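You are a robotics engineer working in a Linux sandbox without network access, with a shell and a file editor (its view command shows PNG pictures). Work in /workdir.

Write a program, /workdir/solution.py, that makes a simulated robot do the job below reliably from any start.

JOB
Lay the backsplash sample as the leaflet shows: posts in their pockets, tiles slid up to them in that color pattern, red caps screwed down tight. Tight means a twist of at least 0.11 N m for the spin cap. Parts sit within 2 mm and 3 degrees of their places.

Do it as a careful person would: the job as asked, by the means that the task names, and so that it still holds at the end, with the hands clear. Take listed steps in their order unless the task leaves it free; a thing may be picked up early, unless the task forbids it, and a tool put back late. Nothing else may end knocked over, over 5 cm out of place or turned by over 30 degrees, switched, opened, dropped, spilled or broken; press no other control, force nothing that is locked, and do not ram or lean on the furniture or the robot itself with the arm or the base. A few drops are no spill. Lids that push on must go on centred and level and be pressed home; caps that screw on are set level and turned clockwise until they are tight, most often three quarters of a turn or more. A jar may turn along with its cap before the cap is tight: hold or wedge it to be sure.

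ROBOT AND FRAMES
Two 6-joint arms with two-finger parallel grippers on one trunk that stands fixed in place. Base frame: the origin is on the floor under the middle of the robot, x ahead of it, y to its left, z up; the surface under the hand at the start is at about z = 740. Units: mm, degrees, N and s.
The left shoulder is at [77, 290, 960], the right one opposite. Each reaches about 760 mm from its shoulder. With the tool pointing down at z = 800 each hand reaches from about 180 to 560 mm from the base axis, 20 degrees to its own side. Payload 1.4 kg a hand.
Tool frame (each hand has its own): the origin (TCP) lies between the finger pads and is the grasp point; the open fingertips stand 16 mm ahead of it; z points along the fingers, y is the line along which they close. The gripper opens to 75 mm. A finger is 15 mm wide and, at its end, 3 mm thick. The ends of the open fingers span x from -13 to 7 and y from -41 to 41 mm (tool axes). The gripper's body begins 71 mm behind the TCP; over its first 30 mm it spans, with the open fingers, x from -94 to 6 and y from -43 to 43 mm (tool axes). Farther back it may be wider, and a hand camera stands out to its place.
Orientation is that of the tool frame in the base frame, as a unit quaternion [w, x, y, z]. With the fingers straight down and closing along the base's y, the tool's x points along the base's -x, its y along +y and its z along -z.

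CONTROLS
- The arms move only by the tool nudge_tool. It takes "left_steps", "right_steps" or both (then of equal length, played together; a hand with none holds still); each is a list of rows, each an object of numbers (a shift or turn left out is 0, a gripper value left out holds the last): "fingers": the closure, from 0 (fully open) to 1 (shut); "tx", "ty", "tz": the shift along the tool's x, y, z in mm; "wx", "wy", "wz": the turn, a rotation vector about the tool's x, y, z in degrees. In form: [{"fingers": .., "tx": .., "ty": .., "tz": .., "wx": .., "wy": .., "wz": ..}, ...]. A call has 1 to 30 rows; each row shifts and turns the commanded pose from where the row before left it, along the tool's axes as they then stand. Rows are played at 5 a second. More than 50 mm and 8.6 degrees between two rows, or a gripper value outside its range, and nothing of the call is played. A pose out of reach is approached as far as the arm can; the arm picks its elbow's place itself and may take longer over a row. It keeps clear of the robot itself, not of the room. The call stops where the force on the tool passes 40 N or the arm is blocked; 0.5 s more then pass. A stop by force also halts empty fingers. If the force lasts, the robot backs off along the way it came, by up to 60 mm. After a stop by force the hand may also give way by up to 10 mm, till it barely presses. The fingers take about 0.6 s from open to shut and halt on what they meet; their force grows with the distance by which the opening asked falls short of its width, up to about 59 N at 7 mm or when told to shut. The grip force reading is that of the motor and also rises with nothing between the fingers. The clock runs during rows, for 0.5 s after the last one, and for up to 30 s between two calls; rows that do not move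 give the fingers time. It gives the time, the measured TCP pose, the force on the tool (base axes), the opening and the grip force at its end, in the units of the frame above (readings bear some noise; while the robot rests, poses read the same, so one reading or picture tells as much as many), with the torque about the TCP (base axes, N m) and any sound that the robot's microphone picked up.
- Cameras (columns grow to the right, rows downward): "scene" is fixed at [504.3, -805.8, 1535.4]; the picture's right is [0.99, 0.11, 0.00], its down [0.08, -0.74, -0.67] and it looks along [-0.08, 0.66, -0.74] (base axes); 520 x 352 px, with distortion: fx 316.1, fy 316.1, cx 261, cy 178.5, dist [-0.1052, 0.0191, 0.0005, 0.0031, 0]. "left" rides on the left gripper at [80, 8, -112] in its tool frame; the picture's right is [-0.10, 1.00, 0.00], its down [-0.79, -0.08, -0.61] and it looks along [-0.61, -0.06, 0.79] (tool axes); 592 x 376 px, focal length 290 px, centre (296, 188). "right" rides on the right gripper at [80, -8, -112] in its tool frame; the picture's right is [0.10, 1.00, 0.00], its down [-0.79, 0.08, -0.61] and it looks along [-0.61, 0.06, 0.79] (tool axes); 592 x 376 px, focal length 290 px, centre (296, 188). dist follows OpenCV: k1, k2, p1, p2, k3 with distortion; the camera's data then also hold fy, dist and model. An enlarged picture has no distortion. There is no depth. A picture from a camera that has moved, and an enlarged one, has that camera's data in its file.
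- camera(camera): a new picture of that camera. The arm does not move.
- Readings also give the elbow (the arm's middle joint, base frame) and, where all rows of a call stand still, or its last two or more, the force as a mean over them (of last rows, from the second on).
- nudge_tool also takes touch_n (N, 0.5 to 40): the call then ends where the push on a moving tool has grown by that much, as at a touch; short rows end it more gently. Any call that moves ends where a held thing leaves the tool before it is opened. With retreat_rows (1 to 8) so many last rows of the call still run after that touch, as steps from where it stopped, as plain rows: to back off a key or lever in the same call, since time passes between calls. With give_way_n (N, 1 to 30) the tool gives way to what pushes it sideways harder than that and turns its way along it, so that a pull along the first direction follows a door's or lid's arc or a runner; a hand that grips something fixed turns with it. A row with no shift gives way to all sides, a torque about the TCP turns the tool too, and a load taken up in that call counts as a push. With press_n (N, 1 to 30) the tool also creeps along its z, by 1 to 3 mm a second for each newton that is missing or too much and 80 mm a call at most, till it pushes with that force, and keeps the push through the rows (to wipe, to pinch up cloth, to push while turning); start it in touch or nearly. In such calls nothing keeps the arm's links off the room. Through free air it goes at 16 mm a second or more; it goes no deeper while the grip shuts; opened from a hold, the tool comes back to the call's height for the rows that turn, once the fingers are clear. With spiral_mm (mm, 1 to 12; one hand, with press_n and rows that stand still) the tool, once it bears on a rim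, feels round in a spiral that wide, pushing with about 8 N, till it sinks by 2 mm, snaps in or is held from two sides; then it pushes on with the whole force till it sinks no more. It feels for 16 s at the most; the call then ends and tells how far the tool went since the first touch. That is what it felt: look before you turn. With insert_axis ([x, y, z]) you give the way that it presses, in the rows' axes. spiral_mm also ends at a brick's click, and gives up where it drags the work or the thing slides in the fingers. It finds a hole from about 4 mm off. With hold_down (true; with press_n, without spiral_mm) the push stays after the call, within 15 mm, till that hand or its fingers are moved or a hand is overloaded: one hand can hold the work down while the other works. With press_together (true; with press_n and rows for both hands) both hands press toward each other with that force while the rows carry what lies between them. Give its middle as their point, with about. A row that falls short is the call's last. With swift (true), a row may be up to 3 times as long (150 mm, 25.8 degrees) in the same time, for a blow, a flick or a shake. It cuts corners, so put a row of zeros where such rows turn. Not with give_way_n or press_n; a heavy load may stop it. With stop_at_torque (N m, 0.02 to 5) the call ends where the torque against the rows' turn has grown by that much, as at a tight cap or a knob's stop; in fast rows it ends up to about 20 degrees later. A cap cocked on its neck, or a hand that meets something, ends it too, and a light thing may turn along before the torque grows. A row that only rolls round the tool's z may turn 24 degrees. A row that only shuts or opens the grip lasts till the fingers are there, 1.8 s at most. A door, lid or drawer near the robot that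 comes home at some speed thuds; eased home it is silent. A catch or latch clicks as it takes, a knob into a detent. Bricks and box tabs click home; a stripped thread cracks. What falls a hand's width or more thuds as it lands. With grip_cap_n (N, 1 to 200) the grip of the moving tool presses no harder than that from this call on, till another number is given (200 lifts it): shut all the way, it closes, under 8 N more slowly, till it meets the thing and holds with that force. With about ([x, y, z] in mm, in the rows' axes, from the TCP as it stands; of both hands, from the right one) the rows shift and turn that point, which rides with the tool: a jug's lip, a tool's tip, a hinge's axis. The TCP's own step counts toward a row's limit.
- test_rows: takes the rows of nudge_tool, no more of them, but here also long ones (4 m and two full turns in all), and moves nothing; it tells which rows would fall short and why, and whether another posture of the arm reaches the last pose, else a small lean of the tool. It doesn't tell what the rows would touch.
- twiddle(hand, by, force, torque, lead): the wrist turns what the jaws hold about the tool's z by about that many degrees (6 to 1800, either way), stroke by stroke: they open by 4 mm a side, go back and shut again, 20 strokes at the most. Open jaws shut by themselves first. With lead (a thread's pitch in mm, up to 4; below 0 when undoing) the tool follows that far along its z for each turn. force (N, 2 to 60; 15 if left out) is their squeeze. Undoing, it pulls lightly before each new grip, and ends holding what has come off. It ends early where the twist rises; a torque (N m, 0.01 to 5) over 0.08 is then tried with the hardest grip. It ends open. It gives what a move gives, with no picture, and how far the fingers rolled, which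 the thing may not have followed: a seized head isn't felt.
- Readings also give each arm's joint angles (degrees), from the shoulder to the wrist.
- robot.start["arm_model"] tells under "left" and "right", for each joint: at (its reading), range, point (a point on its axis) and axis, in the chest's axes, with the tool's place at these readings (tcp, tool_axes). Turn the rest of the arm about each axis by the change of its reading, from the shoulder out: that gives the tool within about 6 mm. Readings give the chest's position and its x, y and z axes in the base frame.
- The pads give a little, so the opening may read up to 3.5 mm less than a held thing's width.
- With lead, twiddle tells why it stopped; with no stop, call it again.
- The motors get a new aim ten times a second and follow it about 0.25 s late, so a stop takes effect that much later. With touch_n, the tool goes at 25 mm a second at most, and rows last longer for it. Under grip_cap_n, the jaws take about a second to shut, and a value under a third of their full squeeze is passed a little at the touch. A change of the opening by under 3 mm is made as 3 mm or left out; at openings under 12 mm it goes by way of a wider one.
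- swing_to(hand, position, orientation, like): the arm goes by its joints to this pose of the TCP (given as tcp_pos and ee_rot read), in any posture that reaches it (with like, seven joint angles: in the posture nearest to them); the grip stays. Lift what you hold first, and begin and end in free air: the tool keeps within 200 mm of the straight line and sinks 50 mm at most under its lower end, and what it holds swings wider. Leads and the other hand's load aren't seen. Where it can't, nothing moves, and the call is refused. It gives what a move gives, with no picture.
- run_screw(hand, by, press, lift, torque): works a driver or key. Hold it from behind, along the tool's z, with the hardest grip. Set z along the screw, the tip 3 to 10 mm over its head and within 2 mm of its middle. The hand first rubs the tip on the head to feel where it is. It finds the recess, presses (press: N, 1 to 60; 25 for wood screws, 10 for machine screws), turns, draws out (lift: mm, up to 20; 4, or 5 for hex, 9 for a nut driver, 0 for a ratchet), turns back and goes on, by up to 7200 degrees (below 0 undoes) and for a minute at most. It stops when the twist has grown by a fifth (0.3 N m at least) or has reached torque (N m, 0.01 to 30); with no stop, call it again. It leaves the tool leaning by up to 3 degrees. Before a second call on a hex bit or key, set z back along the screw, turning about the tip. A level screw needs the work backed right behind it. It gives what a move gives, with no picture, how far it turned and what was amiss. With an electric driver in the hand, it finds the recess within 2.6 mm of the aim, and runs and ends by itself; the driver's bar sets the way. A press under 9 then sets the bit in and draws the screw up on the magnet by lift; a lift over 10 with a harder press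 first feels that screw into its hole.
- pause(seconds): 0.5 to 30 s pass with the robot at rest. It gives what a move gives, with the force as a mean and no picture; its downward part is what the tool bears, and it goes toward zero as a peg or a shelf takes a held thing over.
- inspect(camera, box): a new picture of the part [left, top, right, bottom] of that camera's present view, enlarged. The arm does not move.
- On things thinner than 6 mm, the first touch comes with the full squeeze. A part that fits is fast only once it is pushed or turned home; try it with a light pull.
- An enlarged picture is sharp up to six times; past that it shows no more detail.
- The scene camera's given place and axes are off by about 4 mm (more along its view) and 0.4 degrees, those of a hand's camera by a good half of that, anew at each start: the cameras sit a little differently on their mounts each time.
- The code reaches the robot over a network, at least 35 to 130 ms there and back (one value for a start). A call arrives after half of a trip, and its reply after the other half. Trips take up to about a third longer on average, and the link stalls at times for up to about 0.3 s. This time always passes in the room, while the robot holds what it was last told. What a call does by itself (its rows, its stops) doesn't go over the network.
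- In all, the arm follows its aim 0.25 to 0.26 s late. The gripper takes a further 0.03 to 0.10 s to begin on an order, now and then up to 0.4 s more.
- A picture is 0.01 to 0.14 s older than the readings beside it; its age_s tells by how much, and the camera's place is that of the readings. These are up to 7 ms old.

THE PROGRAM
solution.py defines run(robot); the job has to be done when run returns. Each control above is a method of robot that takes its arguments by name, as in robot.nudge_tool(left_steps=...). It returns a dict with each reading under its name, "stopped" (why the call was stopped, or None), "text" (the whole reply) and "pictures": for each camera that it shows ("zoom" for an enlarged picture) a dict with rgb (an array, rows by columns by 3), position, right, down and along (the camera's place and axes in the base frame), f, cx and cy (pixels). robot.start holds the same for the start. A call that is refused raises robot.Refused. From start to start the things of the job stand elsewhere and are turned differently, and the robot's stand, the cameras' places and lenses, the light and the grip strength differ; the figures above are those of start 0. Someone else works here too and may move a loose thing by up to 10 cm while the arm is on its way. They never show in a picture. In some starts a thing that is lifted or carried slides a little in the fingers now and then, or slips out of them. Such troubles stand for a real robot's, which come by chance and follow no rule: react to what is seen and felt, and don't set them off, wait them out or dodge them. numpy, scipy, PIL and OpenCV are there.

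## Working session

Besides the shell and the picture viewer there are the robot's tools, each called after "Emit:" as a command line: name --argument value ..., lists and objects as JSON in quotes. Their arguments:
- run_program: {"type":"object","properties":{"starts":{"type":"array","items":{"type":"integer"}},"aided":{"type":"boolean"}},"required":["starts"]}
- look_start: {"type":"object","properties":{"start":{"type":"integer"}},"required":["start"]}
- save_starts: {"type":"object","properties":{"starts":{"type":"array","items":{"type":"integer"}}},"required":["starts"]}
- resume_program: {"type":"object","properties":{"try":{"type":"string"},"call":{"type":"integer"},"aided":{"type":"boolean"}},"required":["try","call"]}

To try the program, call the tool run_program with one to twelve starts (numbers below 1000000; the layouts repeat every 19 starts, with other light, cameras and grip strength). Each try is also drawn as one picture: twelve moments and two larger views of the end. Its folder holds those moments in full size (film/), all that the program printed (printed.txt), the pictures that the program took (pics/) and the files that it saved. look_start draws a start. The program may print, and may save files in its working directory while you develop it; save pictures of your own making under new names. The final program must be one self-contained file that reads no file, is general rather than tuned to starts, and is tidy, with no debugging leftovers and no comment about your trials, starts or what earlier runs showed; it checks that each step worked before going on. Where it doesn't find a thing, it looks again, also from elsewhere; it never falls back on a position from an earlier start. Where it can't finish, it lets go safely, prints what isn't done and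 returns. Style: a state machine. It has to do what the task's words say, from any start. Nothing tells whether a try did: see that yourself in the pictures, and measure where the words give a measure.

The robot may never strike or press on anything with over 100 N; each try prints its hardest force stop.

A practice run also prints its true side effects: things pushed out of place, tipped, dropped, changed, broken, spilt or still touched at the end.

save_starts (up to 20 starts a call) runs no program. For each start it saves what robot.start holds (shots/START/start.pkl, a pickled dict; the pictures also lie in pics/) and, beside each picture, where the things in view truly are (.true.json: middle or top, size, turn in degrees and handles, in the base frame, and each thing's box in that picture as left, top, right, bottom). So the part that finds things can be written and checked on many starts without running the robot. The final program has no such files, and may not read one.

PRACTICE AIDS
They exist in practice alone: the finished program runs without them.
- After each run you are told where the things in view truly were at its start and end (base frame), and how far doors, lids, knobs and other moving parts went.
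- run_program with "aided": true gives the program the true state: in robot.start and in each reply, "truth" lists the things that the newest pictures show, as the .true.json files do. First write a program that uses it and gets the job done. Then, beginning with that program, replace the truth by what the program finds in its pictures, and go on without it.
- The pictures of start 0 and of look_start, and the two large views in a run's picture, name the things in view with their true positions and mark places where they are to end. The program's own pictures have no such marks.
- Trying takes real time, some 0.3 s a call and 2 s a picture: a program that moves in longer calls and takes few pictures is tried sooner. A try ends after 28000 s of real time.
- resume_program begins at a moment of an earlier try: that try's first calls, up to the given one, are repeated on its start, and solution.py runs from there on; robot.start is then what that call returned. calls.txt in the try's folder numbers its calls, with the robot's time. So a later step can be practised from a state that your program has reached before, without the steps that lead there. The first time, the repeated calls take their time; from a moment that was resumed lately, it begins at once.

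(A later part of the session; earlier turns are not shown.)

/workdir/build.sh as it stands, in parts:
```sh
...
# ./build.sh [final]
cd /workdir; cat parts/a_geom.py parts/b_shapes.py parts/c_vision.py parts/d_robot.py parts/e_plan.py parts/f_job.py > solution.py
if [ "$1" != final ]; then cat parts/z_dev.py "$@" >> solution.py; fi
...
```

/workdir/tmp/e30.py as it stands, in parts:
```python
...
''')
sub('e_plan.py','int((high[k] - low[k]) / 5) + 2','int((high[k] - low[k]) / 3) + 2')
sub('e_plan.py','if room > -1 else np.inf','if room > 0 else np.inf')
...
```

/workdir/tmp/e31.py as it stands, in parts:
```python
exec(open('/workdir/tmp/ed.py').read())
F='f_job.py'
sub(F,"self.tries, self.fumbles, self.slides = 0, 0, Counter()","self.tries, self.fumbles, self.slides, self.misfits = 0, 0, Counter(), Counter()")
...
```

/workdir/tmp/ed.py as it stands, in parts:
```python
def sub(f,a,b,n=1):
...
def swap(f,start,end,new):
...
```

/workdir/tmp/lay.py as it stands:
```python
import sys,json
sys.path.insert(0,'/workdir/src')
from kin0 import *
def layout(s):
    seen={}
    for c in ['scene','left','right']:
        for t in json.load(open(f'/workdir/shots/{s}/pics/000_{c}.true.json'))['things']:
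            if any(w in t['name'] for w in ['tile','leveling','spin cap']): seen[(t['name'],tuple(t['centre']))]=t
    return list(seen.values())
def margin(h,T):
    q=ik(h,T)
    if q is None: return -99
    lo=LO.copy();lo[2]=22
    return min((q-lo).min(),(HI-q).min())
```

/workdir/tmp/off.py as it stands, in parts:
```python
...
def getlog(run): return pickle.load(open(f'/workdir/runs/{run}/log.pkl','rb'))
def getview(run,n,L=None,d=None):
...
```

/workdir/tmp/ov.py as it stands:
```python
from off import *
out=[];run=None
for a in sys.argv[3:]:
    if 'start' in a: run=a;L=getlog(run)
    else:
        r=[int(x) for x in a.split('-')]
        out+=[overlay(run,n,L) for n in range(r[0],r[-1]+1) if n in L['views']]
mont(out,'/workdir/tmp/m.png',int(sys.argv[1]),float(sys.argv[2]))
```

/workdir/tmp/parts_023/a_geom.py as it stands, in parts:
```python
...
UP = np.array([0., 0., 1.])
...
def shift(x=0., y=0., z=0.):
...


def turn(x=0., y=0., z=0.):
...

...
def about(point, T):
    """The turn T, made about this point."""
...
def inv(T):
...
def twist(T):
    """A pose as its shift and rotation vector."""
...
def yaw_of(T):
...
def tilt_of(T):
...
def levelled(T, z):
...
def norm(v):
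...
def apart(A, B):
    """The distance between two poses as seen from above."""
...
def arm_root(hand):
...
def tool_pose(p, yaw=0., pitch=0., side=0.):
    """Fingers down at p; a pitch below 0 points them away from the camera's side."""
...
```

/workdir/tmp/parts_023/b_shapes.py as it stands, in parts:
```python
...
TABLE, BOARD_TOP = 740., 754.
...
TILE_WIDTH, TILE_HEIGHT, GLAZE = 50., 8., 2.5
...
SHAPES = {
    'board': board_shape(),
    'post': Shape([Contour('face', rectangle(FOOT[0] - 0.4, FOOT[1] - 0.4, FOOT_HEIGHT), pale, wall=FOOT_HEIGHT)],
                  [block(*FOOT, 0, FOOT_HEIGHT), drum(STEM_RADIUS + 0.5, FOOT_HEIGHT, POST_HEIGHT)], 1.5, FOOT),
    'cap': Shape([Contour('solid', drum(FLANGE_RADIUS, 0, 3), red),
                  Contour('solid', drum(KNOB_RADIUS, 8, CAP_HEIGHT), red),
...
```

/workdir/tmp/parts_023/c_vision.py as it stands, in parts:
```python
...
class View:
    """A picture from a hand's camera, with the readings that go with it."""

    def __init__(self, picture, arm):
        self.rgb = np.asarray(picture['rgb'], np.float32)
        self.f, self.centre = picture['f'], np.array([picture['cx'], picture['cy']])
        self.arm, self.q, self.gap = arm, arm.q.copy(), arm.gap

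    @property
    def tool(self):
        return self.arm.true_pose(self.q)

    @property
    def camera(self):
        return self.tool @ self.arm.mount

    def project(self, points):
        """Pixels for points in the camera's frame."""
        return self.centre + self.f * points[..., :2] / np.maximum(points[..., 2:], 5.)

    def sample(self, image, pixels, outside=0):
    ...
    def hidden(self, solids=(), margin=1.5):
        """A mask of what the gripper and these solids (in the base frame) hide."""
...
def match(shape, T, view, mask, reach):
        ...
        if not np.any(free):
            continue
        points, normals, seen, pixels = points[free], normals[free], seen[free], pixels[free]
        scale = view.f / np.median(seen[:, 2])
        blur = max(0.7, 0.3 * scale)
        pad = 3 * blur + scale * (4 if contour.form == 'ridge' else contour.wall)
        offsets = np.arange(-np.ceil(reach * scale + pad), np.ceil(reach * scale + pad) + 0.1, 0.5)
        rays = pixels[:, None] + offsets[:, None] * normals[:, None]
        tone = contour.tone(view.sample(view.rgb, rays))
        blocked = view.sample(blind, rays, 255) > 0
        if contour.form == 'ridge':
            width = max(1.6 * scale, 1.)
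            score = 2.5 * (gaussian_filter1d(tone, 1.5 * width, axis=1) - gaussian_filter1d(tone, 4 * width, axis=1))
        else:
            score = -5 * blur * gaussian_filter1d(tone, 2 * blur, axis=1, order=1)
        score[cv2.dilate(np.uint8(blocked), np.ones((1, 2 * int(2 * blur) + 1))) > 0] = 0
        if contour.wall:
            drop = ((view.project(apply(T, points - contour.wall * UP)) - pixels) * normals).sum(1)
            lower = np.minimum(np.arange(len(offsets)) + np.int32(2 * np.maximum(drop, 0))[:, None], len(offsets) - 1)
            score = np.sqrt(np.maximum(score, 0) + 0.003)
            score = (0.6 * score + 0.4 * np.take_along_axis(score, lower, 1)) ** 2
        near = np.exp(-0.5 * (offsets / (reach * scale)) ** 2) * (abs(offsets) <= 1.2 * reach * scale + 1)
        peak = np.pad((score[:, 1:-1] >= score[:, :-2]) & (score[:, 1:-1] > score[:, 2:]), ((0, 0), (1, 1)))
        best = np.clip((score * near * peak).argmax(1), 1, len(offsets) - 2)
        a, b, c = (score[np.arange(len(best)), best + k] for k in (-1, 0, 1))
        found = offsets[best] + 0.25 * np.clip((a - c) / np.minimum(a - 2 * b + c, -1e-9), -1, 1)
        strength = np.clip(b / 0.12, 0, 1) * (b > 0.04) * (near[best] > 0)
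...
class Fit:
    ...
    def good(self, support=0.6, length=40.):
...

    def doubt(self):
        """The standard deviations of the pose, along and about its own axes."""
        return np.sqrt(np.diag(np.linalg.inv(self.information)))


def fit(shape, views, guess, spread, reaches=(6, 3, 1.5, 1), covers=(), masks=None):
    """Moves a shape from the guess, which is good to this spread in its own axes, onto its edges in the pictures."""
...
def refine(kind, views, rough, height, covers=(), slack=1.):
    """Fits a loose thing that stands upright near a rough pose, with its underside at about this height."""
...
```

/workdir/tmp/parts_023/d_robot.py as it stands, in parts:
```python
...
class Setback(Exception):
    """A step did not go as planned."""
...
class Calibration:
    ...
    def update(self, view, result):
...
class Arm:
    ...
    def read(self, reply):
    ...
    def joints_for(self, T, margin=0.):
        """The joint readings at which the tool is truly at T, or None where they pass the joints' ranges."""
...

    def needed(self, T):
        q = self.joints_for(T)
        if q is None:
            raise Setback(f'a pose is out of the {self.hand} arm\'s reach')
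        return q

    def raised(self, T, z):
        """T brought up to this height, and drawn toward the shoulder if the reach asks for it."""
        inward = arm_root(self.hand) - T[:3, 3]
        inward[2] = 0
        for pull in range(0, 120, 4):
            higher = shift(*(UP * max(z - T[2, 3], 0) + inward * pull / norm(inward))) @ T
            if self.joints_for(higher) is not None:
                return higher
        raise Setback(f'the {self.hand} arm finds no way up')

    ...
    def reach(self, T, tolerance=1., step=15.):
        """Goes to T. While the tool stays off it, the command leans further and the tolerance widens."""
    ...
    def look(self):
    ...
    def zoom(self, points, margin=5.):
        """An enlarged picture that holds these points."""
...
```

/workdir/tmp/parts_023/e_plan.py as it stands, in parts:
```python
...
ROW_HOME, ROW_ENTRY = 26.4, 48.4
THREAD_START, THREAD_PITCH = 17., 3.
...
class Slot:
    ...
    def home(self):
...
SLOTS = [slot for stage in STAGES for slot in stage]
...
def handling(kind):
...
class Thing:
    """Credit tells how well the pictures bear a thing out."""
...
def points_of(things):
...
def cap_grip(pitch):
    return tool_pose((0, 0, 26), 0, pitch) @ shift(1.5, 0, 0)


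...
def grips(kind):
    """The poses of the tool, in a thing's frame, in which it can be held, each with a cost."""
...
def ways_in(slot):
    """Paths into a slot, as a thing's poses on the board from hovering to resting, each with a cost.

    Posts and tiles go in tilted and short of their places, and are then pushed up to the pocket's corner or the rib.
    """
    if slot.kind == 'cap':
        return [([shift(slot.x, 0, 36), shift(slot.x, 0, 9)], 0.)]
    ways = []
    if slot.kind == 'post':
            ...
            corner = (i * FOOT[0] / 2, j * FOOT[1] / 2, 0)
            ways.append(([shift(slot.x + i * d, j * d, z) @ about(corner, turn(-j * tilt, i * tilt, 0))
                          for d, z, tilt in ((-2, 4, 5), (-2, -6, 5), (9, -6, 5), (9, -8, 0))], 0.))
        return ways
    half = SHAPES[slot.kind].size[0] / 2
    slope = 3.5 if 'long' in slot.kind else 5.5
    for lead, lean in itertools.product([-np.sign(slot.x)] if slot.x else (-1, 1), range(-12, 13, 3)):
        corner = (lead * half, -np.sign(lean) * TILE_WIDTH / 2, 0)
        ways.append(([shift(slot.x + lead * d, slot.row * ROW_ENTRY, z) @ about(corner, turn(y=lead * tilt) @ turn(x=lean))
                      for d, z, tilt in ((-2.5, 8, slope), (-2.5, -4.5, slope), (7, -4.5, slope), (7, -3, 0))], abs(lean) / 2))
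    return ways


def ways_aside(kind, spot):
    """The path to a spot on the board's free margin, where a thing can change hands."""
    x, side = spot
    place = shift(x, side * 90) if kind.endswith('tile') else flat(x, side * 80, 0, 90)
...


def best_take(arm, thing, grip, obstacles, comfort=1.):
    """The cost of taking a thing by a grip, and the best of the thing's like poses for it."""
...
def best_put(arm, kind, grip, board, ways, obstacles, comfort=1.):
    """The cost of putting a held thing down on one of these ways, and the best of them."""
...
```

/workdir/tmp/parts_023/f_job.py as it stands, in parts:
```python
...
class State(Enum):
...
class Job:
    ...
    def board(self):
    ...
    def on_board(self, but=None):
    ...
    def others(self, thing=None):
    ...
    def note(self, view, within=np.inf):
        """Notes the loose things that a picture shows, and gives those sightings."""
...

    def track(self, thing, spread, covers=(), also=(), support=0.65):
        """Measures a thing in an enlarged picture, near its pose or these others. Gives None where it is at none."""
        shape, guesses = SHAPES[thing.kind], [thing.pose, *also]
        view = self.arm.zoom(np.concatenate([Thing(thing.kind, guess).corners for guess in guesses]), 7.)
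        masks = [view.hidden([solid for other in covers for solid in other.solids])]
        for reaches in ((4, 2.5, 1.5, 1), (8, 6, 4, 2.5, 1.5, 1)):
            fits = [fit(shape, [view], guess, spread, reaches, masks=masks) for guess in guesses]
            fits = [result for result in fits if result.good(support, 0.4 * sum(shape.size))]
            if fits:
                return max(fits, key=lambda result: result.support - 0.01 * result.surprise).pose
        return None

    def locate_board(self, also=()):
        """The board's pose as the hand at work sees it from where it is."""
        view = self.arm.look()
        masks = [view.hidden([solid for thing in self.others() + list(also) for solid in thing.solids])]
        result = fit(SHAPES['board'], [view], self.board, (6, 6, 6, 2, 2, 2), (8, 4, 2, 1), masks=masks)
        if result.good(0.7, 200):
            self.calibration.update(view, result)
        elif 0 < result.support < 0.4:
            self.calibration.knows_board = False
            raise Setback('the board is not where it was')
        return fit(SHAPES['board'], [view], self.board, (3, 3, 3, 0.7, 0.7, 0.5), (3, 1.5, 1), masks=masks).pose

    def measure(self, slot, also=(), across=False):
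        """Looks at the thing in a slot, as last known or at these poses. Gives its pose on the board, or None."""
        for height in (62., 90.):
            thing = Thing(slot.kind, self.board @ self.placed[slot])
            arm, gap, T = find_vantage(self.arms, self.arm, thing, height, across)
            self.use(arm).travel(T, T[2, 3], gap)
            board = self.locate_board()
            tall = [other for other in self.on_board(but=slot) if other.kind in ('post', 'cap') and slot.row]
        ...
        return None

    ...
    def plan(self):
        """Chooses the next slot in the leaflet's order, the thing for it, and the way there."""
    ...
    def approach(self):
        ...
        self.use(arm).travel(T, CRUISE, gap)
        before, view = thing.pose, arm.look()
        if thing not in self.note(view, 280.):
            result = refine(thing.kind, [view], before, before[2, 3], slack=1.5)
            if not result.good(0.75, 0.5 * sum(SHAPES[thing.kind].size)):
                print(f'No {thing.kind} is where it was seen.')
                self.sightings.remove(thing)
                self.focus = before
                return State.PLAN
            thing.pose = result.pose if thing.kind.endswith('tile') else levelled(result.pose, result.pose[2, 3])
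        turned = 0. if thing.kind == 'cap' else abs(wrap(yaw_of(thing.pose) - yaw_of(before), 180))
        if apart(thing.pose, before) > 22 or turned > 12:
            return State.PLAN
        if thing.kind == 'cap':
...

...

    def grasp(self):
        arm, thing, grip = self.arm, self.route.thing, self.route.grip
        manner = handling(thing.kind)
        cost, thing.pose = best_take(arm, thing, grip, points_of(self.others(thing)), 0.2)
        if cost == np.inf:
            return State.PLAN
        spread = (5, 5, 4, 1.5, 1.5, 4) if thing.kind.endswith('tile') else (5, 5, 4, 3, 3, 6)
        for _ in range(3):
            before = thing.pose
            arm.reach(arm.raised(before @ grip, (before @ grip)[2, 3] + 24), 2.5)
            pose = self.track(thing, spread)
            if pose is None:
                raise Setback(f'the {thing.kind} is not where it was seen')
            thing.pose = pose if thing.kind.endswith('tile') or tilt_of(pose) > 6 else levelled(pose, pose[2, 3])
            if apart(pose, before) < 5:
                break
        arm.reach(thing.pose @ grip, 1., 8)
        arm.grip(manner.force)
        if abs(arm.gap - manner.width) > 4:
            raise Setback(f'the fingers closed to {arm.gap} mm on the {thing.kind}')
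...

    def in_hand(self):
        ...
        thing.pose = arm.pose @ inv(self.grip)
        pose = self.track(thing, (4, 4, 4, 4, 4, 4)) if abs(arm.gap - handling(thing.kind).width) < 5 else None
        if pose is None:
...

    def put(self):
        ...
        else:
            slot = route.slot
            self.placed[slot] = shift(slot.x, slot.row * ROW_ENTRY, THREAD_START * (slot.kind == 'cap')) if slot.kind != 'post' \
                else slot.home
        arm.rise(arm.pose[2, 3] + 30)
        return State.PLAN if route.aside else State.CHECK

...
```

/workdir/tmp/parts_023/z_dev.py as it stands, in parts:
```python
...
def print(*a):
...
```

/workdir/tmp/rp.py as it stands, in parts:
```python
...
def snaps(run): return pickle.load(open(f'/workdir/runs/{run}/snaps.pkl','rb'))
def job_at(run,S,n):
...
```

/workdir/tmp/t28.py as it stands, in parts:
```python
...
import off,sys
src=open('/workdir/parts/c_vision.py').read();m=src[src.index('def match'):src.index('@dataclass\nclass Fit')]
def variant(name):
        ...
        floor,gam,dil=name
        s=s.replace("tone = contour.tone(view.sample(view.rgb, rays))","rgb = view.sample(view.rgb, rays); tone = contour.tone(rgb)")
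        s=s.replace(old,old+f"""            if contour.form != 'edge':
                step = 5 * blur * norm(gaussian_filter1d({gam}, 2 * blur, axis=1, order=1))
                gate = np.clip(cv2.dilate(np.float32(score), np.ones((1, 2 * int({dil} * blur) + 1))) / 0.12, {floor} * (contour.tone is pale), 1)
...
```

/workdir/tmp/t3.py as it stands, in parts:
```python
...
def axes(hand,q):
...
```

```bash
cd /workdir; grep -h ' board \[' runs/023*/log.txt runs/022*/log.txt | awk '{print substr($(NF-1),2), substr($NF,2)}' | sort -n | awk '{print}' | head -30 | tr '\n' ';'; echo; grep -h ' board \[' runs/023*/log.txt runs/022*/log.txt | wc -l;  grep -h ' board \[' runs/023*/log.txt runs/022*/log.txt | awk '{print substr($NF,2), substr($(NF-1),2)}' | sort -n | head -30 | tr '\n' ';'; echo; cut -c1-170 runs/023_start53/log.txt | awk -F'[][ ]' '$2>=400 && $2<=470'
```

```text
est ];est ];est ];est ];est ];est ];est ];est ];est ];est ];est ];est ];est ];est ];est ];est ];est ];est ];est ];est ];0.44 200;0.46 184;0.46 204;0.52 228;0.67 140;0.74 244;0.74 252;0.75 248;0.76 128;0.76 128;
868
0)] 88,;0)] 88,;0)] 88,;0)] 88,;0)] 88,;] est;] est;] est;] est;] est;] est;] est;] est;] est;] est;] est;] est;] est;] est;] est;] est;] est;] est;] est;] est;1)] 32,;1)] 32,;1)] 32,;1)] 32,;1)] 32,;
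[400 525s]  board [ 0.2  0.5  0.6  0.6  0.2 -0. ] s1.00 l388
[401 525s]  track green l [-0.5 -0.2 -0.5 -0.5 -0.3 -0.4] s0.97 l318 s0.45 l123 s0.45 l126 s0.97 l318
[401 525s]  MEASURE front middle green long tile [ -0.5 -22.2  -0.5  -0.5  -0.3  -0.4]
[401 525s] SLIDE right
[401 525s]  shove right 0.00 tilt 0.00
[404 530s]  board [-0.  -0.2  0.6  0.1  0.   0.1] s1.00 l136
[410 539s] CHECK right
[413 542s]  board [-0.2  0.4  0.7  0.3  0.1  0.2] s1.00 l152
[414 542s]  track green l [ 0.5  0.3  1.3  0.4 -0.7  0. ] s0.96 l285 s0.96 l285 s0.20 l63 s0.23 l72
[414 542s]  MEASURE front middle green long tile [ 0.5  0.3  1.3  0.4 -0.7  0. ]
[414 542s] >> The front middle green long tile is in place.
[414 542s] route right cap from [451.6  61.9 739.5] cost 1.54 right grip [-1.4  0.  25.5] pitch -18 
[414 542s] APPROACH right
[417 546s] GRASP right
[419 548s]  track cap [ -0.1   0.8   0.5  12.3 -12.6   2.6] s0.95 l158
[424 555s] PUT right
[427 560s]  track cap None s0.25 l39 s0.24 l32
[427 560s] >> Setback in PUT: the cap is not in the hand as it was taken.
[427 560s] RECOVER right
[429 562s] PUT right
[432 565s]  track cap None s0.25 l38 s0.17 l24
[432 565s] >> Setback in PUT: the cap is not in the hand as it was taken.
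[432 565s] RECOVER right
[434 568s] PUT right
[437 570s]  track cap None s0.19 l28 s0.21 l28
[437 570s] >> Setback in PUT: the cap is not in the hand as it was taken.
[437 570s] RECOVER right
[439 573s] PUT_BACK right
[445 582s] route left cap from [444.   66.8 749.6] cost 0.69 right grip [-1.5  0.  26. ] pitch 0 
[445 582s] APPROACH right
[448 587s] >> No cap is where it was seen.
[448 587s] SURVEY right
[462 610s] board [ 452.7 -127.9] 7.57 [('cap', 353, -591, 747, 917), ('cap', 432, 43, 746, 57)] rest [('post', 318, 188, 70)]
[462 610s] route right cap from [432.1  44.  746.1] cost 1.50 right grip [-1.4  0.  25.5] pitch -18 
[462 610s] APPROACH left
[467 619s] >> No cap is where it was seen.
[467 619s] SURVEY right
```

```bash
cd /workdir; grep -H '\]  board \[' runs/023*/log.txt runs/022*/log.txt | awk '{print substr($(NF-1),2), substr($NF,2), substr($1,6,18)}' | sort -n | head -24 | tr '\n' ';'; echo; echo; grep -H '\]  board \[' runs/023*/log.txt runs/022*/log.txt | awk '{print substr($NF,2), substr($(NF-1),2)}' | sort -n | head -40 | tr '\n' ';'; echo;  cd tmp; python3 ov.py 3 0.8 023_start53 417-448; cut -c1-170 ../runs/023_start53/log.txt | grep -E 'blue' 
```

```text
0.44 200 023_start45/log.tx;0.46 184 023_start45/log.tx;0.46 204 023_start45/log.tx;0.52 228 023_start41/log.tx;0.67 140 023_start53/log.tx;0.74 244 023_start53/log.tx;0.74 252 023_start53/log.tx;0.75 248 023_start53/log.tx;0.76 128 023_start53/log.tx;0.76 128 023_start53/log.tx;0.76 220 022_start20/log.tx;0.77 132 023_start53/log.tx;0.78 172 023_start41/log.tx;0.79 132 023_start53/log.tx;0.81 136 023_start53/log.tx;0.81 176 023_start45/log.tx;0.82 124 023_start52/log.tx;0.82 144 023_start52/log.tx;0.82 144 023_start53/log.tx;0.82 144 023_start53/log.tx;0.82 148 023_start53/log.tx;0.82 188 023_start41/log.tx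;0.82 224 022_start26/log.tx;0.83 248 023_start52/log.tx;

36 1.00;92 1.00;108 0.96;116 1.00;120 0.88;120 0.88;120 1.00;124 0.82;124 0.91;124 1.00;124 1.00;124 1.00;128 0.76;128 0.76;128 0.91;128 0.94;128 1.00;132 0.77;132 0.79;132 1.00;132 1.00;132 1.00;136 0.81;136 0.92;136 0.94;136 1.00;136 1.00;136 1.00;136 1.00;136 1.00;136 1.00;140 0.67;140 0.92;140 0.92;140 1.00;140 1.00;140 1.00;140 1.00;140 1.00;140 1.00;
[192 256s] route front right blue half tile from [ 420.8 -536.1  748.2] cost 1.20 right grip [-0.1  0.  18.8] pitch -18 
[200 271s]  track blue ha [2.2 0.2 0.7 0.4 1.8 0.1] s1.00 l228
[206 282s]  track blue ha [ 3.8  2.1  0.1  0.4 -4.2 -0.2] s0.96 l162
[211 285s]  track blue ha [-0.   0.   0.1 -0.3 -0.1  0. ] s0.98 l165
[215 287s]  track blue ha [-0.   0.  -0.  -0.1  0.1 -0. ] s0.98 l165
[224 299s]  track blue ha [-8.3 -4.2  4.6 -1.2  1.9 -1.4] s0.99 l201 s0.63 l120 s0.62 l120 s0.99 l201
[224 299s]  MEASURE front right blue half tile [ -8.3 -26.2   4.6  -1.2   1.9  -1.4]
[224 299s] >> The front right blue half tile does not sit as it should.
[224 299s] route front right blue half tile from [ 564.8 -167.5  758.6] cost 1.26 right grip [-0.1  0.  18.8] pitch -18 
[230 308s]  track blue ha [ 1.2 -0.5 -1.1 -0.2  0.4 -0.5] s0.96 l219
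[236 316s]  track blue ha [ 3.4  0.3 -0.7 -0.7 -0.8 -0.3] s1.00 l159
[243 322s]  track blue ha [ 0.4  0.1 -0.3  0.2 -0.2  0.3] s0.96 l159
[247 324s]  track blue ha [-0.2 -0.   0.1 -0.1  0.1 -0.1] s0.98 l159
[256 336s]  track blue ha [-8.  -2.6  4.6 -1.2  1.7 -1.4] s0.99 l198 s0.62 l120 s0.58 l114 s0.99 l198
[256 336s]  MEASURE front right blue half tile [ -8.  -24.6   4.6  -1.2   1.7  -1.4]
[256 336s] >> The front right blue half tile does not sit as it should.
[256 336s] route front right blue half tile from [ 565.  -166.2  758.6] cost 1.24 right grip [-0.1  0.  18.8] pitch -18 
[261 345s]  track blue ha [-2.4 -0.6  3.  -0.2  2.4  0. ] s0.97 l222
[269 355s]  track blue ha [ 2.7  2.3 -1.3 -0.2 -0.8  0.4] s0.98 l165
[275 359s]  track blue ha [ 0.1  0.  -0.1 -0.1 -0.   0.1] s0.96 l165
[284 371s]  track blue ha [-8.7 -4.2  4.9 -1.4  1.8 -1.7] s0.97 l195 s0.63 l117 s0.59 l117 s0.97 l195
[284 371s]  MEASURE front right blue half tile [ -8.7 -26.2   4.9  -1.4   1.8  -1.7]
[284 371s] >> The front right blue half tile does not sit as it should.
[284 371s] route front right blue half tile from [ 564.5 -168.   758.9] cost 1.22 right grip [-0.1  0.  18.8] pitch -18 
[291 380s]  track blue ha [-1.  -2.5  2.3 -1.3  2.6 -0.9] s0.99 l225
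[298 389s]  track blue ha [ 1.7  0.3 -0.9 -0.4 -0.9 -0.4] s0.98 l156
[303 392s]  track blue ha [ 0.2  0.  -0.2  0.  -0.1  0.1] s0.98 l156
[312 404s]  track blue ha [ 0.5  0.1 -1.5  0.4  0.4  0.4] s1.00 l213 s0.45 l87 s0.57 l111 s1.00 l213
[312 404s]  MEASURE front right blue half tile [  0.5 -21.9  -1.5   0.4   0.4   0.4]
[326 420s]  track blue ha [ 2.2  1.  -1.4 -0.1  1.  -0.9] s0.81 l150 s0.81 l150 s0.28 l57 s0.17 l36
[326 420s]  MEASURE front right blue half tile [ 2.2  1.  -1.4 -0.1  1.  -0.9]
[326 420s] >> The front right blue half tile is in place.
```

View /workdir/tmp/m.png

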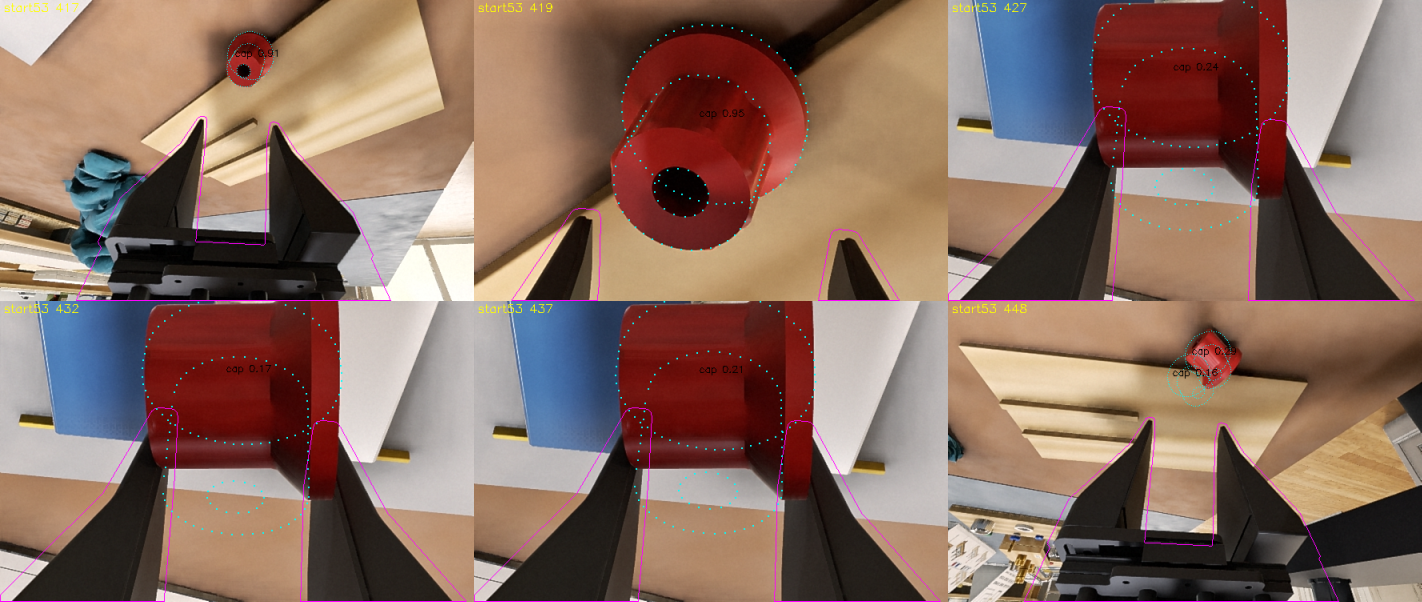

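```bash
cd /workdir; cat > tmp/e1.py <<'EOF'
exec(open('/workdir/tmp/ed.py').read())
# 1 match
sub('c_vision.py',"        tone = contour.tone(view.sample(view.rgb, rays))\n","        rgb = view.sample(view.rgb, rays)\n        tone = contour.tone(rgb)\n")
sub('c_vision.py',"""axis=1, order=1)
        score[cv2""","""axis=1, order=1)
        if contour.tone is pale:  # In the shade, a white thing can be darker than what lies behind it.
            step = gaussian_filter1d(rgb / (rgb.mean((1, 2), keepdims=True) + 25), 2 * blur, axis=1, order=1)
            score = np.maximum(score, 1.2 * blur * norm(step))
        score[cv2""")
sub('c_vision.py','''    def doubt(self):
        """The standard deviations of the pose, along and about its own axes."""
        return np.sqrt(np.diag(np.linalg.inv(self.information)))
''','''    @property
    def merit(self):
        return self.length * (self.support - 0.01 * self.surprise)
''')
# 2 track
swap('f_job.py','    def track(','    def measure(','''    def track(self, thing, spread, covers=(), also=(), support=0.65):
        """Measures a thing in an enlarged picture, near its pose or these others. Gives None where it is at none."""
        shape, guesses = SHAPES[thing.kind], [thing.pose, *also]
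        view = self.arm.zoom(np.concatenate([Thing(thing.kind, guess).corners for guess in guesses]), 10.)
        masks = [view.hidden([solid for other in covers for solid in other.solids])]

        def fits(starts, reaches):
            return [fit(shape, [view], start, spread, reaches, masks=masks) for start in starts]

        found = fits(guesses, (4, 2.5, 1.5, 1)) + fits(guesses, (8, 6, 4, 2.5, 1.5, 1))
        if thing.kind.endswith('tile'):
            best = max(found, key=lambda result: result.merit).pose
            found += fits([best @ shift(x) for x in (-16, -8, 8, 16)], (6, 4, 2.5, 1.5, 1))
        found = [result for result in found if result.good(support, 0.4 * sum(shape.size))]
        return max(found, key=lambda result: result.merit).pose if found else None

    def locate_board(self, also=()):
        """The board's pose as the hand at work sees it from where it is."""
        view, shape = self.arm.look(), SHAPES['board']
        masks = [view.hidden([solid for thing in self.others() + list(also) for solid in thing.solids])]
        result = fit(shape, [view], self.board, (6, 6, 6, 2, 2, 2), (8, 4, 2, 1), masks=masks)
        if result.support < 0.7:
            result = fit(shape, [view], self.board, (12, 12, 8, 2, 2, 3), (18, 12, 8, 4, 2, 1), masks=masks)
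        if 0 < result.support < 0.6:
            self.calibration.knows_board = False
            raise Setback('the board is not where it was')
        if result.good(0.7, 200):
            self.calibration.update(view, result)
        return fit(shape, [view], self.board, (3, 3, 3, 0.7, 0.7, 0.5), (3, 1.5, 1), masks=masks).pose

''')
sub('f_job.py',"""        pose = self.track(thing, (4, 4, 4, 4, 4, 4)) if abs(""","""        spread = (4, 2, 3, 0.6, 3, 1.5) if thing.kind.endswith('tile') else (4, 4, 4, 4, 4, 4)
        pose = self.track(thing, spread) if abs(""")
# 4 needed
swap('d_robot.py','    def needed(','    def raised(','''    def needed(self, T):
        """The joint readings for T or, just beyond the reach, for T leaning a little toward the shoulder."""
        axis = np.cross(UP, arm_root(self.hand) - T[:3, 3])
        for lean in np.arange(0, 4.1, 0.5):
            q = self.joints_for(about(T[:3, 3], turn(*lean * axis / norm(axis))) @ T)
            if q is not None:
                return q
        raise Setback(f'a pose is out of the {self.hand} arm\\'s reach')

''')
# 7 cap grip
sub('e_plan.py','tool_pose((0, 0, 26), 0, pitch)','tool_pose((0, 0, 28 - abs(pitch) / 25), 0, pitch)')
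EOF
python3 tmp/e1.py; cd tmp; cat > t30.py <<'EOF'
from rp import *
# locate_board failures: does the wide reach help?
for run in ('023_start45','023_start41','023_start53'):
    L=getlog(run)
    for f in L['fits']:
        if f['kind']=='board' and f['reaches']==(8,4,2,1) and 0<f['res']['support']<.72:
            n=f['views'][0]['n'];S=snaps(run);k=max(k for k in S if k<=n);j=job_at(run,S,k);v=getview(run,n,L,f['views'][0])
            extra=[Thing(j.held.kind,v.tool@inv(j.grip))] if j.held else []
            m=[v.hidden([s for t in j.others()+extra for s in t.solids])]
            a=fit(SHAPES['board'],[v],f['guess'],(6,6,6,2,2,2),(8,4,2,1),masks=m)
            b=fit(SHAPES['board'],[v],f['guess'],(12,12,8,2,2,3),(18,12,8,4,2,1),masks=m)
            print(run,n,'%.2f'%f['res']['support'],'%.2f %d'%(a.support,a.length),twist(inv(f['guess'])@a.pose),'%.2f %d'%(b.support,b.length),twist(inv(f['guess'])@b.pose))
EOF
python3 t30.py
```

```text
023_start45 35 0.57 0.59 256 [-2.37 -9.13 -5.53  2.89  1.03 -0.93] 0.99 404 [-0.16 -7.55  1.47 -0.49 -0.02 -0.3 ]
023_start45 39 0.57 0.64 272 [-2.91 -8.71 -3.29  3.14  0.44 -0.32] 0.98 400 [-1.17 -7.57  1.62 -0.54 -0.02 -0.16]
023_start45 43 0.56 0.60 256 [-2.41 -8.8  -3.17  2.87  0.56 -0.61] 1.00 428 [-0.77 -7.55  1.71 -0.45  0.03 -0.31]
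023_start41 342 0.53 0.54 248 [-2.19 -1.    2.75  0.69  0.6  -0.69] 0.42 196 [ -2.35 -11.02   1.7    1.86   0.9   -2.92]
023_start41 478 0.64 0.93 212 [-0.04 -0.27 -0.16  1.51  0.81  0.36] 0.74 172 [-0.72  0.46 -0.86  1.49  1.35  1.27]
023_start53 164 0.72 0.72 244 [-0.57  0.39 -0.55 -0.03  0.03  0.09] 0.64 220 [ 2.67  0.43 -0.53 -0.04  0.17 -0.04]
023_start53 170 0.66 0.66 228 [ 2.39 -0.   -1.4   0.11  0.14 -0.07] 0.66 224 [ 2.4   0.   -1.4   0.09  0.17 -0.09]
```

```bash
cd /workdir/tmp; python3 ov.py 2 1.2 023_start41 342 023_start53 164 170 023_start45 35
```

```text
(no output)
```

View /workdir/tmp/m.png

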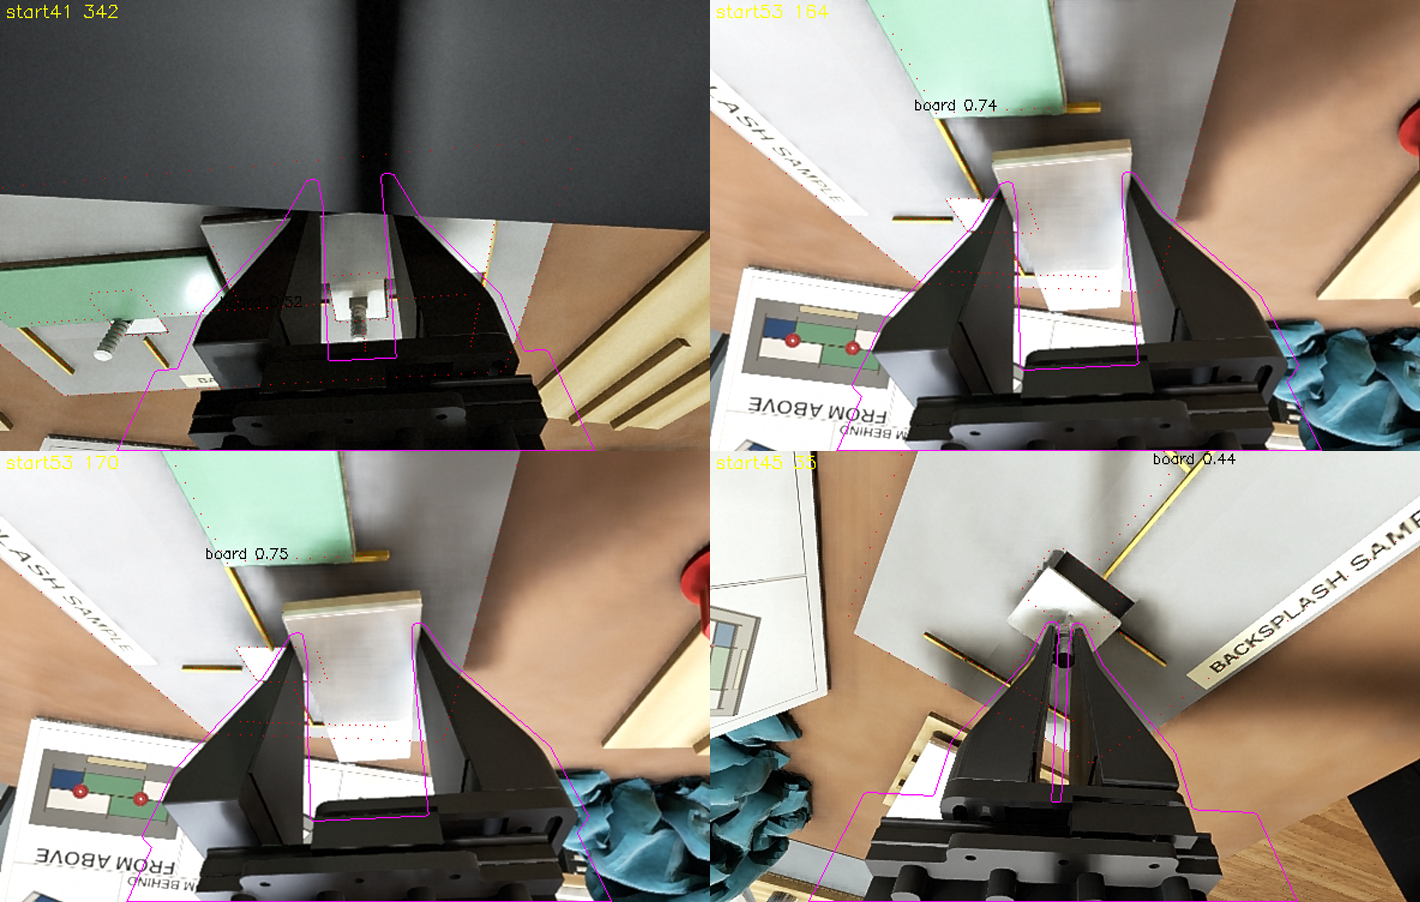

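```bash
cd /workdir; cat > tmp/e2.py <<'EOF'
exec(open('/workdir/tmp/ed.py').read())
sub('f_job.py',"""        if result.support < 0.7:
            result = fit(shape, [view], self.board, (12, 12, 8, 2, 2, 3), (18, 12, 8, 4, 2, 1), masks=masks)
        if 0 < result.support < 0.6:
            self.calibration.knows_board = False
            raise Setback('the board is not where it was')
        if result.good(0.7, 200):
            self.calibration.update(view, result)
""","""        if result.support < 0.8:
            wide = fit(shape, [view], self.board, (12, 12, 8, 2, 2, 3), (18, 12, 8, 4, 2, 1), masks=masks)
            result = wide if wide.support > result.support + 0.15 else result
        if result.good(0.7, 200):
            self.calibration.update(view, result)
        elif 0 < result.support < 0.45:
            self.calibration.knows_board = False
            raise Setback('the board is not where it was')
""")
swap('e_plan.py',"            ways.append(([shift(slot.x + i * d","def ways_aside",'''            ways.append(([shift(slot.x + i * d, j * d, z) @ about(corner, turn(-j * tilt, i * tilt, 0))
                          for d, z, tilt in ((-2.5, 4, 5), (-2.5, -5.5, 5), (11, -5.5, 5), (10, -7.5, 0))], 0.))
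        return ways
    half = SHAPES[slot.kind].size[0] / 2
    slope = 5. if 'long' in slot.kind else 9.
    leads = [-np.sign(slot.x)] if slot.x else (-1, 1)
    for lead, lean, nearer in itertools.product(leads, range(-15, 16, 3), (0, 8)):
        corner = (lead * half, -np.sign(lean) * TILE_WIDTH / 2, 0)
        steps = ((-5, 8, slope), (-5, -6, slope), (8, -6, slope), (6, -3.5, 0), (2, -2.5, 0))
        ways.append(([shift(slot.x + lead * d, slot.row * (ROW_ENTRY - nearer), z)
                      @ about(corner, turn(y=lead * tilt) @ turn(x=lean)) for d, z, tilt in steps], abs(lean) / 2 + nearer))
    return ways


''')
sub('f_job.py',"""            slot = route.slot
            self.placed[slot] = shift(slot.x, slot.row * ROW_ENTRY, THREAD_START * (slot.kind == 'cap')) if slot.kind != 'post' \\
                else slot.home
""","""            slot = route.slot
            height = THREAD_START if slot.kind == 'cap' else slot.home[2, 3]
            self.placed[slot] = shift(slot.x, abs(slot.row) * way[-1][1, 3], height)
""")
swap('f_job.py',"    def grasp(","        arm.reach(thing.pose @ grip, 1., 8)",'''    def grasp(self):
        """Lines the hand up with the chosen thing from close by, comes down along the thing's axis and grips it."""
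        arm, thing, grip = self.arm, self.route.thing, self.route.grip
        manner, tile = handling(thing.kind), thing.kind.endswith('tile')
        for _ in range(4):
            cost, before = best_take(arm, thing, grip, points_of(self.others(thing)), 0.2)
            if cost == np.inf:
                return State.PLAN
            thing.pose = before
            arm.reach(arm.raised(before @ shift(z=24 if tile else 28) @ grip, TABLE), 2.5)
            pose = self.track(thing, (5, 5, 4, 1.5, 1.5, 4) if tile else (5, 5, 4, 7, 7, 6))
            if pose is None:
                raise Setback(f'the {thing.kind} is not where it was seen')
            thing.pose = pose if tile or tilt_of(pose) > 6 else levelled(pose, pose[2, 3])
            if apart(thing.pose, before) < 5 and tilt_of(inv(before) @ thing.pose) < 5:
                break
        if not tile:
            arm.reach(thing.pose @ shift(z=20) @ grip, 2., 8)
''')
swap('f_job.py',"        before, view = thing.pose, arm.look()","        turned = 0. if",'''        before, view = thing.pose, arm.look()
        if thing not in self.note(view, 280.):
            result = refine(thing.kind, [view], before, before[2, 3], slack=1.5)
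            if not result.good(0.68, 0.5 * sum(SHAPES[thing.kind].size)):
                print(f'No {thing.kind} is where it was seen.')
                self.sightings.remove(thing)
                self.focus = before
                return State.PLAN
            thing.pose = result.pose if thing.kind.endswith('tile') else levelled(result.pose, result.pose[2, 3])
        if tilt_of(before) > 6 and apart(thing.pose, before) < 8:
            thing.pose = before
''')
EOF
python3 tmp/e2.py; ./build.sh; cd tmp; cat > t31.py <<'EOF'
from rp import *
run='023_start48';S=snaps(run);j=job_at(run,S,427)
print(S[427][0],j.board[:2,3],yaw_of(j.board))
j.done.add(SLOTS[5])
print(j.plan());r=j.route;print(r.cost,r.slot,r.aside,r.draw,r.arm and r.arm.hand)
for arm in j.arms:
    for g,c in grips('blue half tile'):
        cost,way=best_put(arm,'blue half tile',g,j.board,ways_in(SLOTS[6]),points_of(j.on_board()))
        if way: print(arm.hand,g[:3,3],'%.0f'%np.degrees(np.arcsin(g[2,0])),'%.1f'%cost,twist(way[-1]),arm.joints_for(j.board@way[0]@g)[2],arm.joints_for(j.board@way[-1]@g)[2])
EOF
time python3 t31.py
```

```text
PLAN [ 538.25 -117.3 ] 91.31824675868467
State.APPROACH
11.33731554629732 front right blue half tile False 0.0 right
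left [14.75  0.   16.92] 9 36.4 [112.6  -47.55   3.97 -15.     0.     0.  ] 40.7701150416646 54.67287111645003
left [-1.02  0.   17.41] 17 33.2 [112.6  -47.85   2.7  -12.     0.     0.  ] 35.639723250443815 50.272367018706575
left [13.98  0.   17.41] 17 25.6 [112.6  -47.85   2.7  -12.     0.     0.  ] 42.050384042220564 54.26769754006732
left [-0.86  0.   17.59] 24 26.9 [112.6  -48.09   1.41  -9.     0.     0.  ] 35.332363295187946 48.57900211503368
left [-15.86   0.    17.59] 24 37.8 [112.6  -47.55   3.97 -15.     0.     0.  ] 49.17318337827642 58.935601928824596
left [14.14  0.   17.59] 24 19.0 [112.6  -48.09   1.41  -9.     0.     0.  ] 41.11939422795125 52.206060321040916
right [-15.51   0.    18.5 ] -10 44.4 [112.6  -39.55   3.97 -15.     0.     0.  ] 46.82310990160254 30.446947103298807
right [-0.06  0.   18.76] -18 16.6 [112.6  -39.55   3.97 -15.     0.     0.  ] 53.481110057745134 41.3784443172541
right [-15.06   0.    18.76] -18 9.7 [112.6  -47.55   3.97 -15.     0.     0.  ] 53.03572125675113 41.42040443335625
right [14.94  0.   18.76] -18 36.2 [112.6  -39.55   3.97 -15.     0.     0.  ] 48.58588622730414 33.118950033102145
real	0m1.609s
user	0m1.662s
sys	0m0.106s
```

```bash
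cd /workdir/tmp; (python3 t12.py 0 1 2 3 4 5 6 7 8 9 > o1.txt &  python3 t12.py 10 11 12 13 14 15 16 17 18 > o2.txt; wait); cat o1.txt o2.txt
```

```text
0 9s p:L0 p0 | p:R0 p0 | gl:L1 p0 s0g | wl:L6 p0 ASIDE | wl:R1 p0 s0 | bh:R0 p0 s0 | wh:R0 p0 s8 | gl:R0 p0 s0 | c:R0 p0 t0/180 | c:L0 p0 t0/180 | FINISH
1 9s p:L0 p0 | p:R0 p0 | gl:L1 p-10 s16 | wl:L6 p0 ASIDE | wl:R1 p0 s0 | bh:R0 p0 s0 | wh:R0 p0 s0 | gl:R1 p-18 s0 | c:L0 p0 t0/180 | c:R0 p0 t0/180 | FINISH
2 14s p:L0 p0 | p:R0 p0 | gl:L2 p-10 s20 | wl:draw60(24,g0) | wl:L1 p0 s0 | bh:R6 p0 ASIDE | bh:L1 p0 s0 | wh:R1 p0 s16 | gl:draw45(24,g0) | gl:R2 p9 s24 | c:L0 p0 t0/180 | c:R0 p0 t0/180 | FINISH
3 9s p:L13 p22 | p:R0 p0 | gl:L3 p-18 s*0 | wl:L1 p0 s0g | bh:R0 p0 s0 | wh:R0 p0 s0 | gl:R0 p0 s0 | c:L0 p0 t0/180 | c:R0 p0 t0/180 | FINISH
4 15s p:L2 p-18 | p:R0 p0 | gl:L9 p-18 l9 s35 | wl:draw60(24,g0) | wl:L12 p0 ASIDE | wl:R7 p-10 l9 s24 | bh:R0 p0 s0 | wh:R1 p-18 s16 | gl:draw60(24,g0) | gl:R0 p0 s0 | c:R1 p0 t10/180 | c:L2 p-25 t*25/120 | FINISH
5 5s p:R0 p0 | p:L1 p0 | gl:R4 p-18 s0 | wl:L1 p-10 s16 | bh:R0 p0 s0 | wh:R0 p0 s0 | gl:R0 p0 s0 | c:R1 p0 t0/180 | c:R0 p0 t0/180 | FINISH
6 6s p:L0 p0 | p:R0 p0 | gl:L1 p0 s0 | wl:L2 p-18 s*0 | bh:R0 p0 s0 | wh:R1 p-10 s12 | gl:R0 p0 s0 | c:L0 p0 t0/180 | c:R0 p0 t0/180 | FINISH
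7 13s p:R0 p0 | p:L3 p-25 | gl:L8 p0 ASIDE | gl:R2 p-18 s33 | wl:L8 p-10 ASIDE | wl:R1 p0 s8 | bh:R0 p0 s0 | wh:R1 p-10 s8 | gl:R3 p24 s0 | c:R1 p0 t10/180 | c:L6 p0 ASIDE | c:R0 p0 t0/180 | FINISH
8 15s p:R0 p0 | p:L0 p0 | gl:L6 p0 ASIDE | gl:R1 p0 s0 | wl:draw45(24,g0) | wl:L1 p-10 s16 | bh:R2 p9 s20 | wh:R2 p9 s8 | gl:draw105(40,g0) | gl:R1 p-10 s8 | c:L2 p-18 t10/180 | c:R0 p0 t0/180 | FINISH
9 19s p:L1 p0 | p:R1 p0 | gl:L4 p24 s35 | wl:draw60(24,g0) | wl:L14 p0 ASIDE | wl:R9 p-18 l12 s32 | bh:R0 p0 s0 | wh:R7 p-10 ASIDE | wh:L1 p-10 s0 | gl:draw30(32,g0) | gl:R3 p-18 s16 | c:L2 p-18 t25/120 | c:R2 p-18 t25/120 | FINISH
10 19s p:R0 p0 | p:L3 p-25 | gl:L8 p-18 ASIDE | gl:R1 p0 s0 | wl:draw90(32,g0) | wl:L5 p-18 s20 | bh:R19 p-18 l15 s39 | wh:R4 p0 l6 s16 | gl:draw60(32,g0) | gl:R6 p24 l3 s32 | c:R1 p0 t10/180 | c:L8 p0 ASIDE | c:R2 p-25 t25/120 | FINISH
11 8s p:R0 p0 | p:R0 p0 | gl:R2 p-18 s0 | wl:L7 p-10 ASIDE | wl:R1 p0 s0 | bh:R0 p0 s0 | wh:R0 p0 s0 | gl:R1 p-18 s0 | c:R0 p0 t0/180 | c:R2 p-25 t0/180 | FINISH
12 5s p:L0 p0 | p:R0 p0 | gl:L1 p0 s0 | wl:L2 p-18 s*0 | bh:R0 p0 s0 | wh:R0 p0 s0 | gl:R0 p0 s0 | c:L0 p0 t0/180 | c:R0 p0 t0/180 | FINISH
13 10s p:R2 p-18 | p:R2 p-18 | gl:L7 p-10 ASIDE | gl:R1 p0 s8 | wl:L8 p-18 ASIDE | wl:R1 p0 s0 | bh:R0 p0 s0 | wh:R0 p0 s0 | gl:R2 p-18 s0 | c:R0 p0 t0/180 | c:R0 p0 t0/180 | FINISH
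14 5s p:R0 p0 | p:L0 p0 | gl:L1 p0 s16 | wl:L1 p0 s0 | bh:R1 p-18 s*0 | wh:R0 p0 s0 | gl:R0 p0 s0 | c:L0 p0 t0/180 | c:R0 p0 t0/180 | FINISH
15 12s p:R0 p0 | p:L2 p-18 | gl:L1 p-10 s8 | wl:L6 p-18 l3 s34 | bh:R1 p-18 s22 | wh:R1 p-10 s0 | gl:draw90(32,g0) | gl:R0 p0 s0 | c:R2 p-18 t10/180 | c:R0 p0 t0/180 | FINISH
16 12s p:L0 p0 | p:R0 p0 | gl:L1 p0 s0 | wl:draw30(16,g0) | wl:L3 p-18 s27 | bh:R1 p-18 s14 | wh:R1 p-10 s0 | gl:draw75(32,g0) | gl:R1 p-10 s0 | c:R2 p-18 t10/180 | c:L0 p0 t0/180 | FINISH
17 19s p:R0 p0 | p:L2 p-18 | gl:L11 p17 l12 s34 | wl:draw60(24,g0) | wl:L8 p0 ASIDE | wl:R3 p-18 s20 | bh:R0 p0 s0 | wh:R6 p0 ASIDE | wh:L1 p-18 s8 | gl:draw60(24,g0) | gl:R1 p-10 s8 | c:L2 p-25 t25/60 | c:R1 p0 t10/180 | FINISH
18 16s p:R0 p0 | p:R0 p0 | gl:L6 p0 ASIDE | gl:R1 p0 s0 | wl:draw60(24,g0) | wl:L1 p-10 s8 | bh:R3 p-18 s33 | wh:R0 p0 s0 | gl:draw75(24,g0) | gl:R0 p0 s8 | c:R0 p0 t0/180 | c:L2 p-18 t*10/180 | FINISH
```

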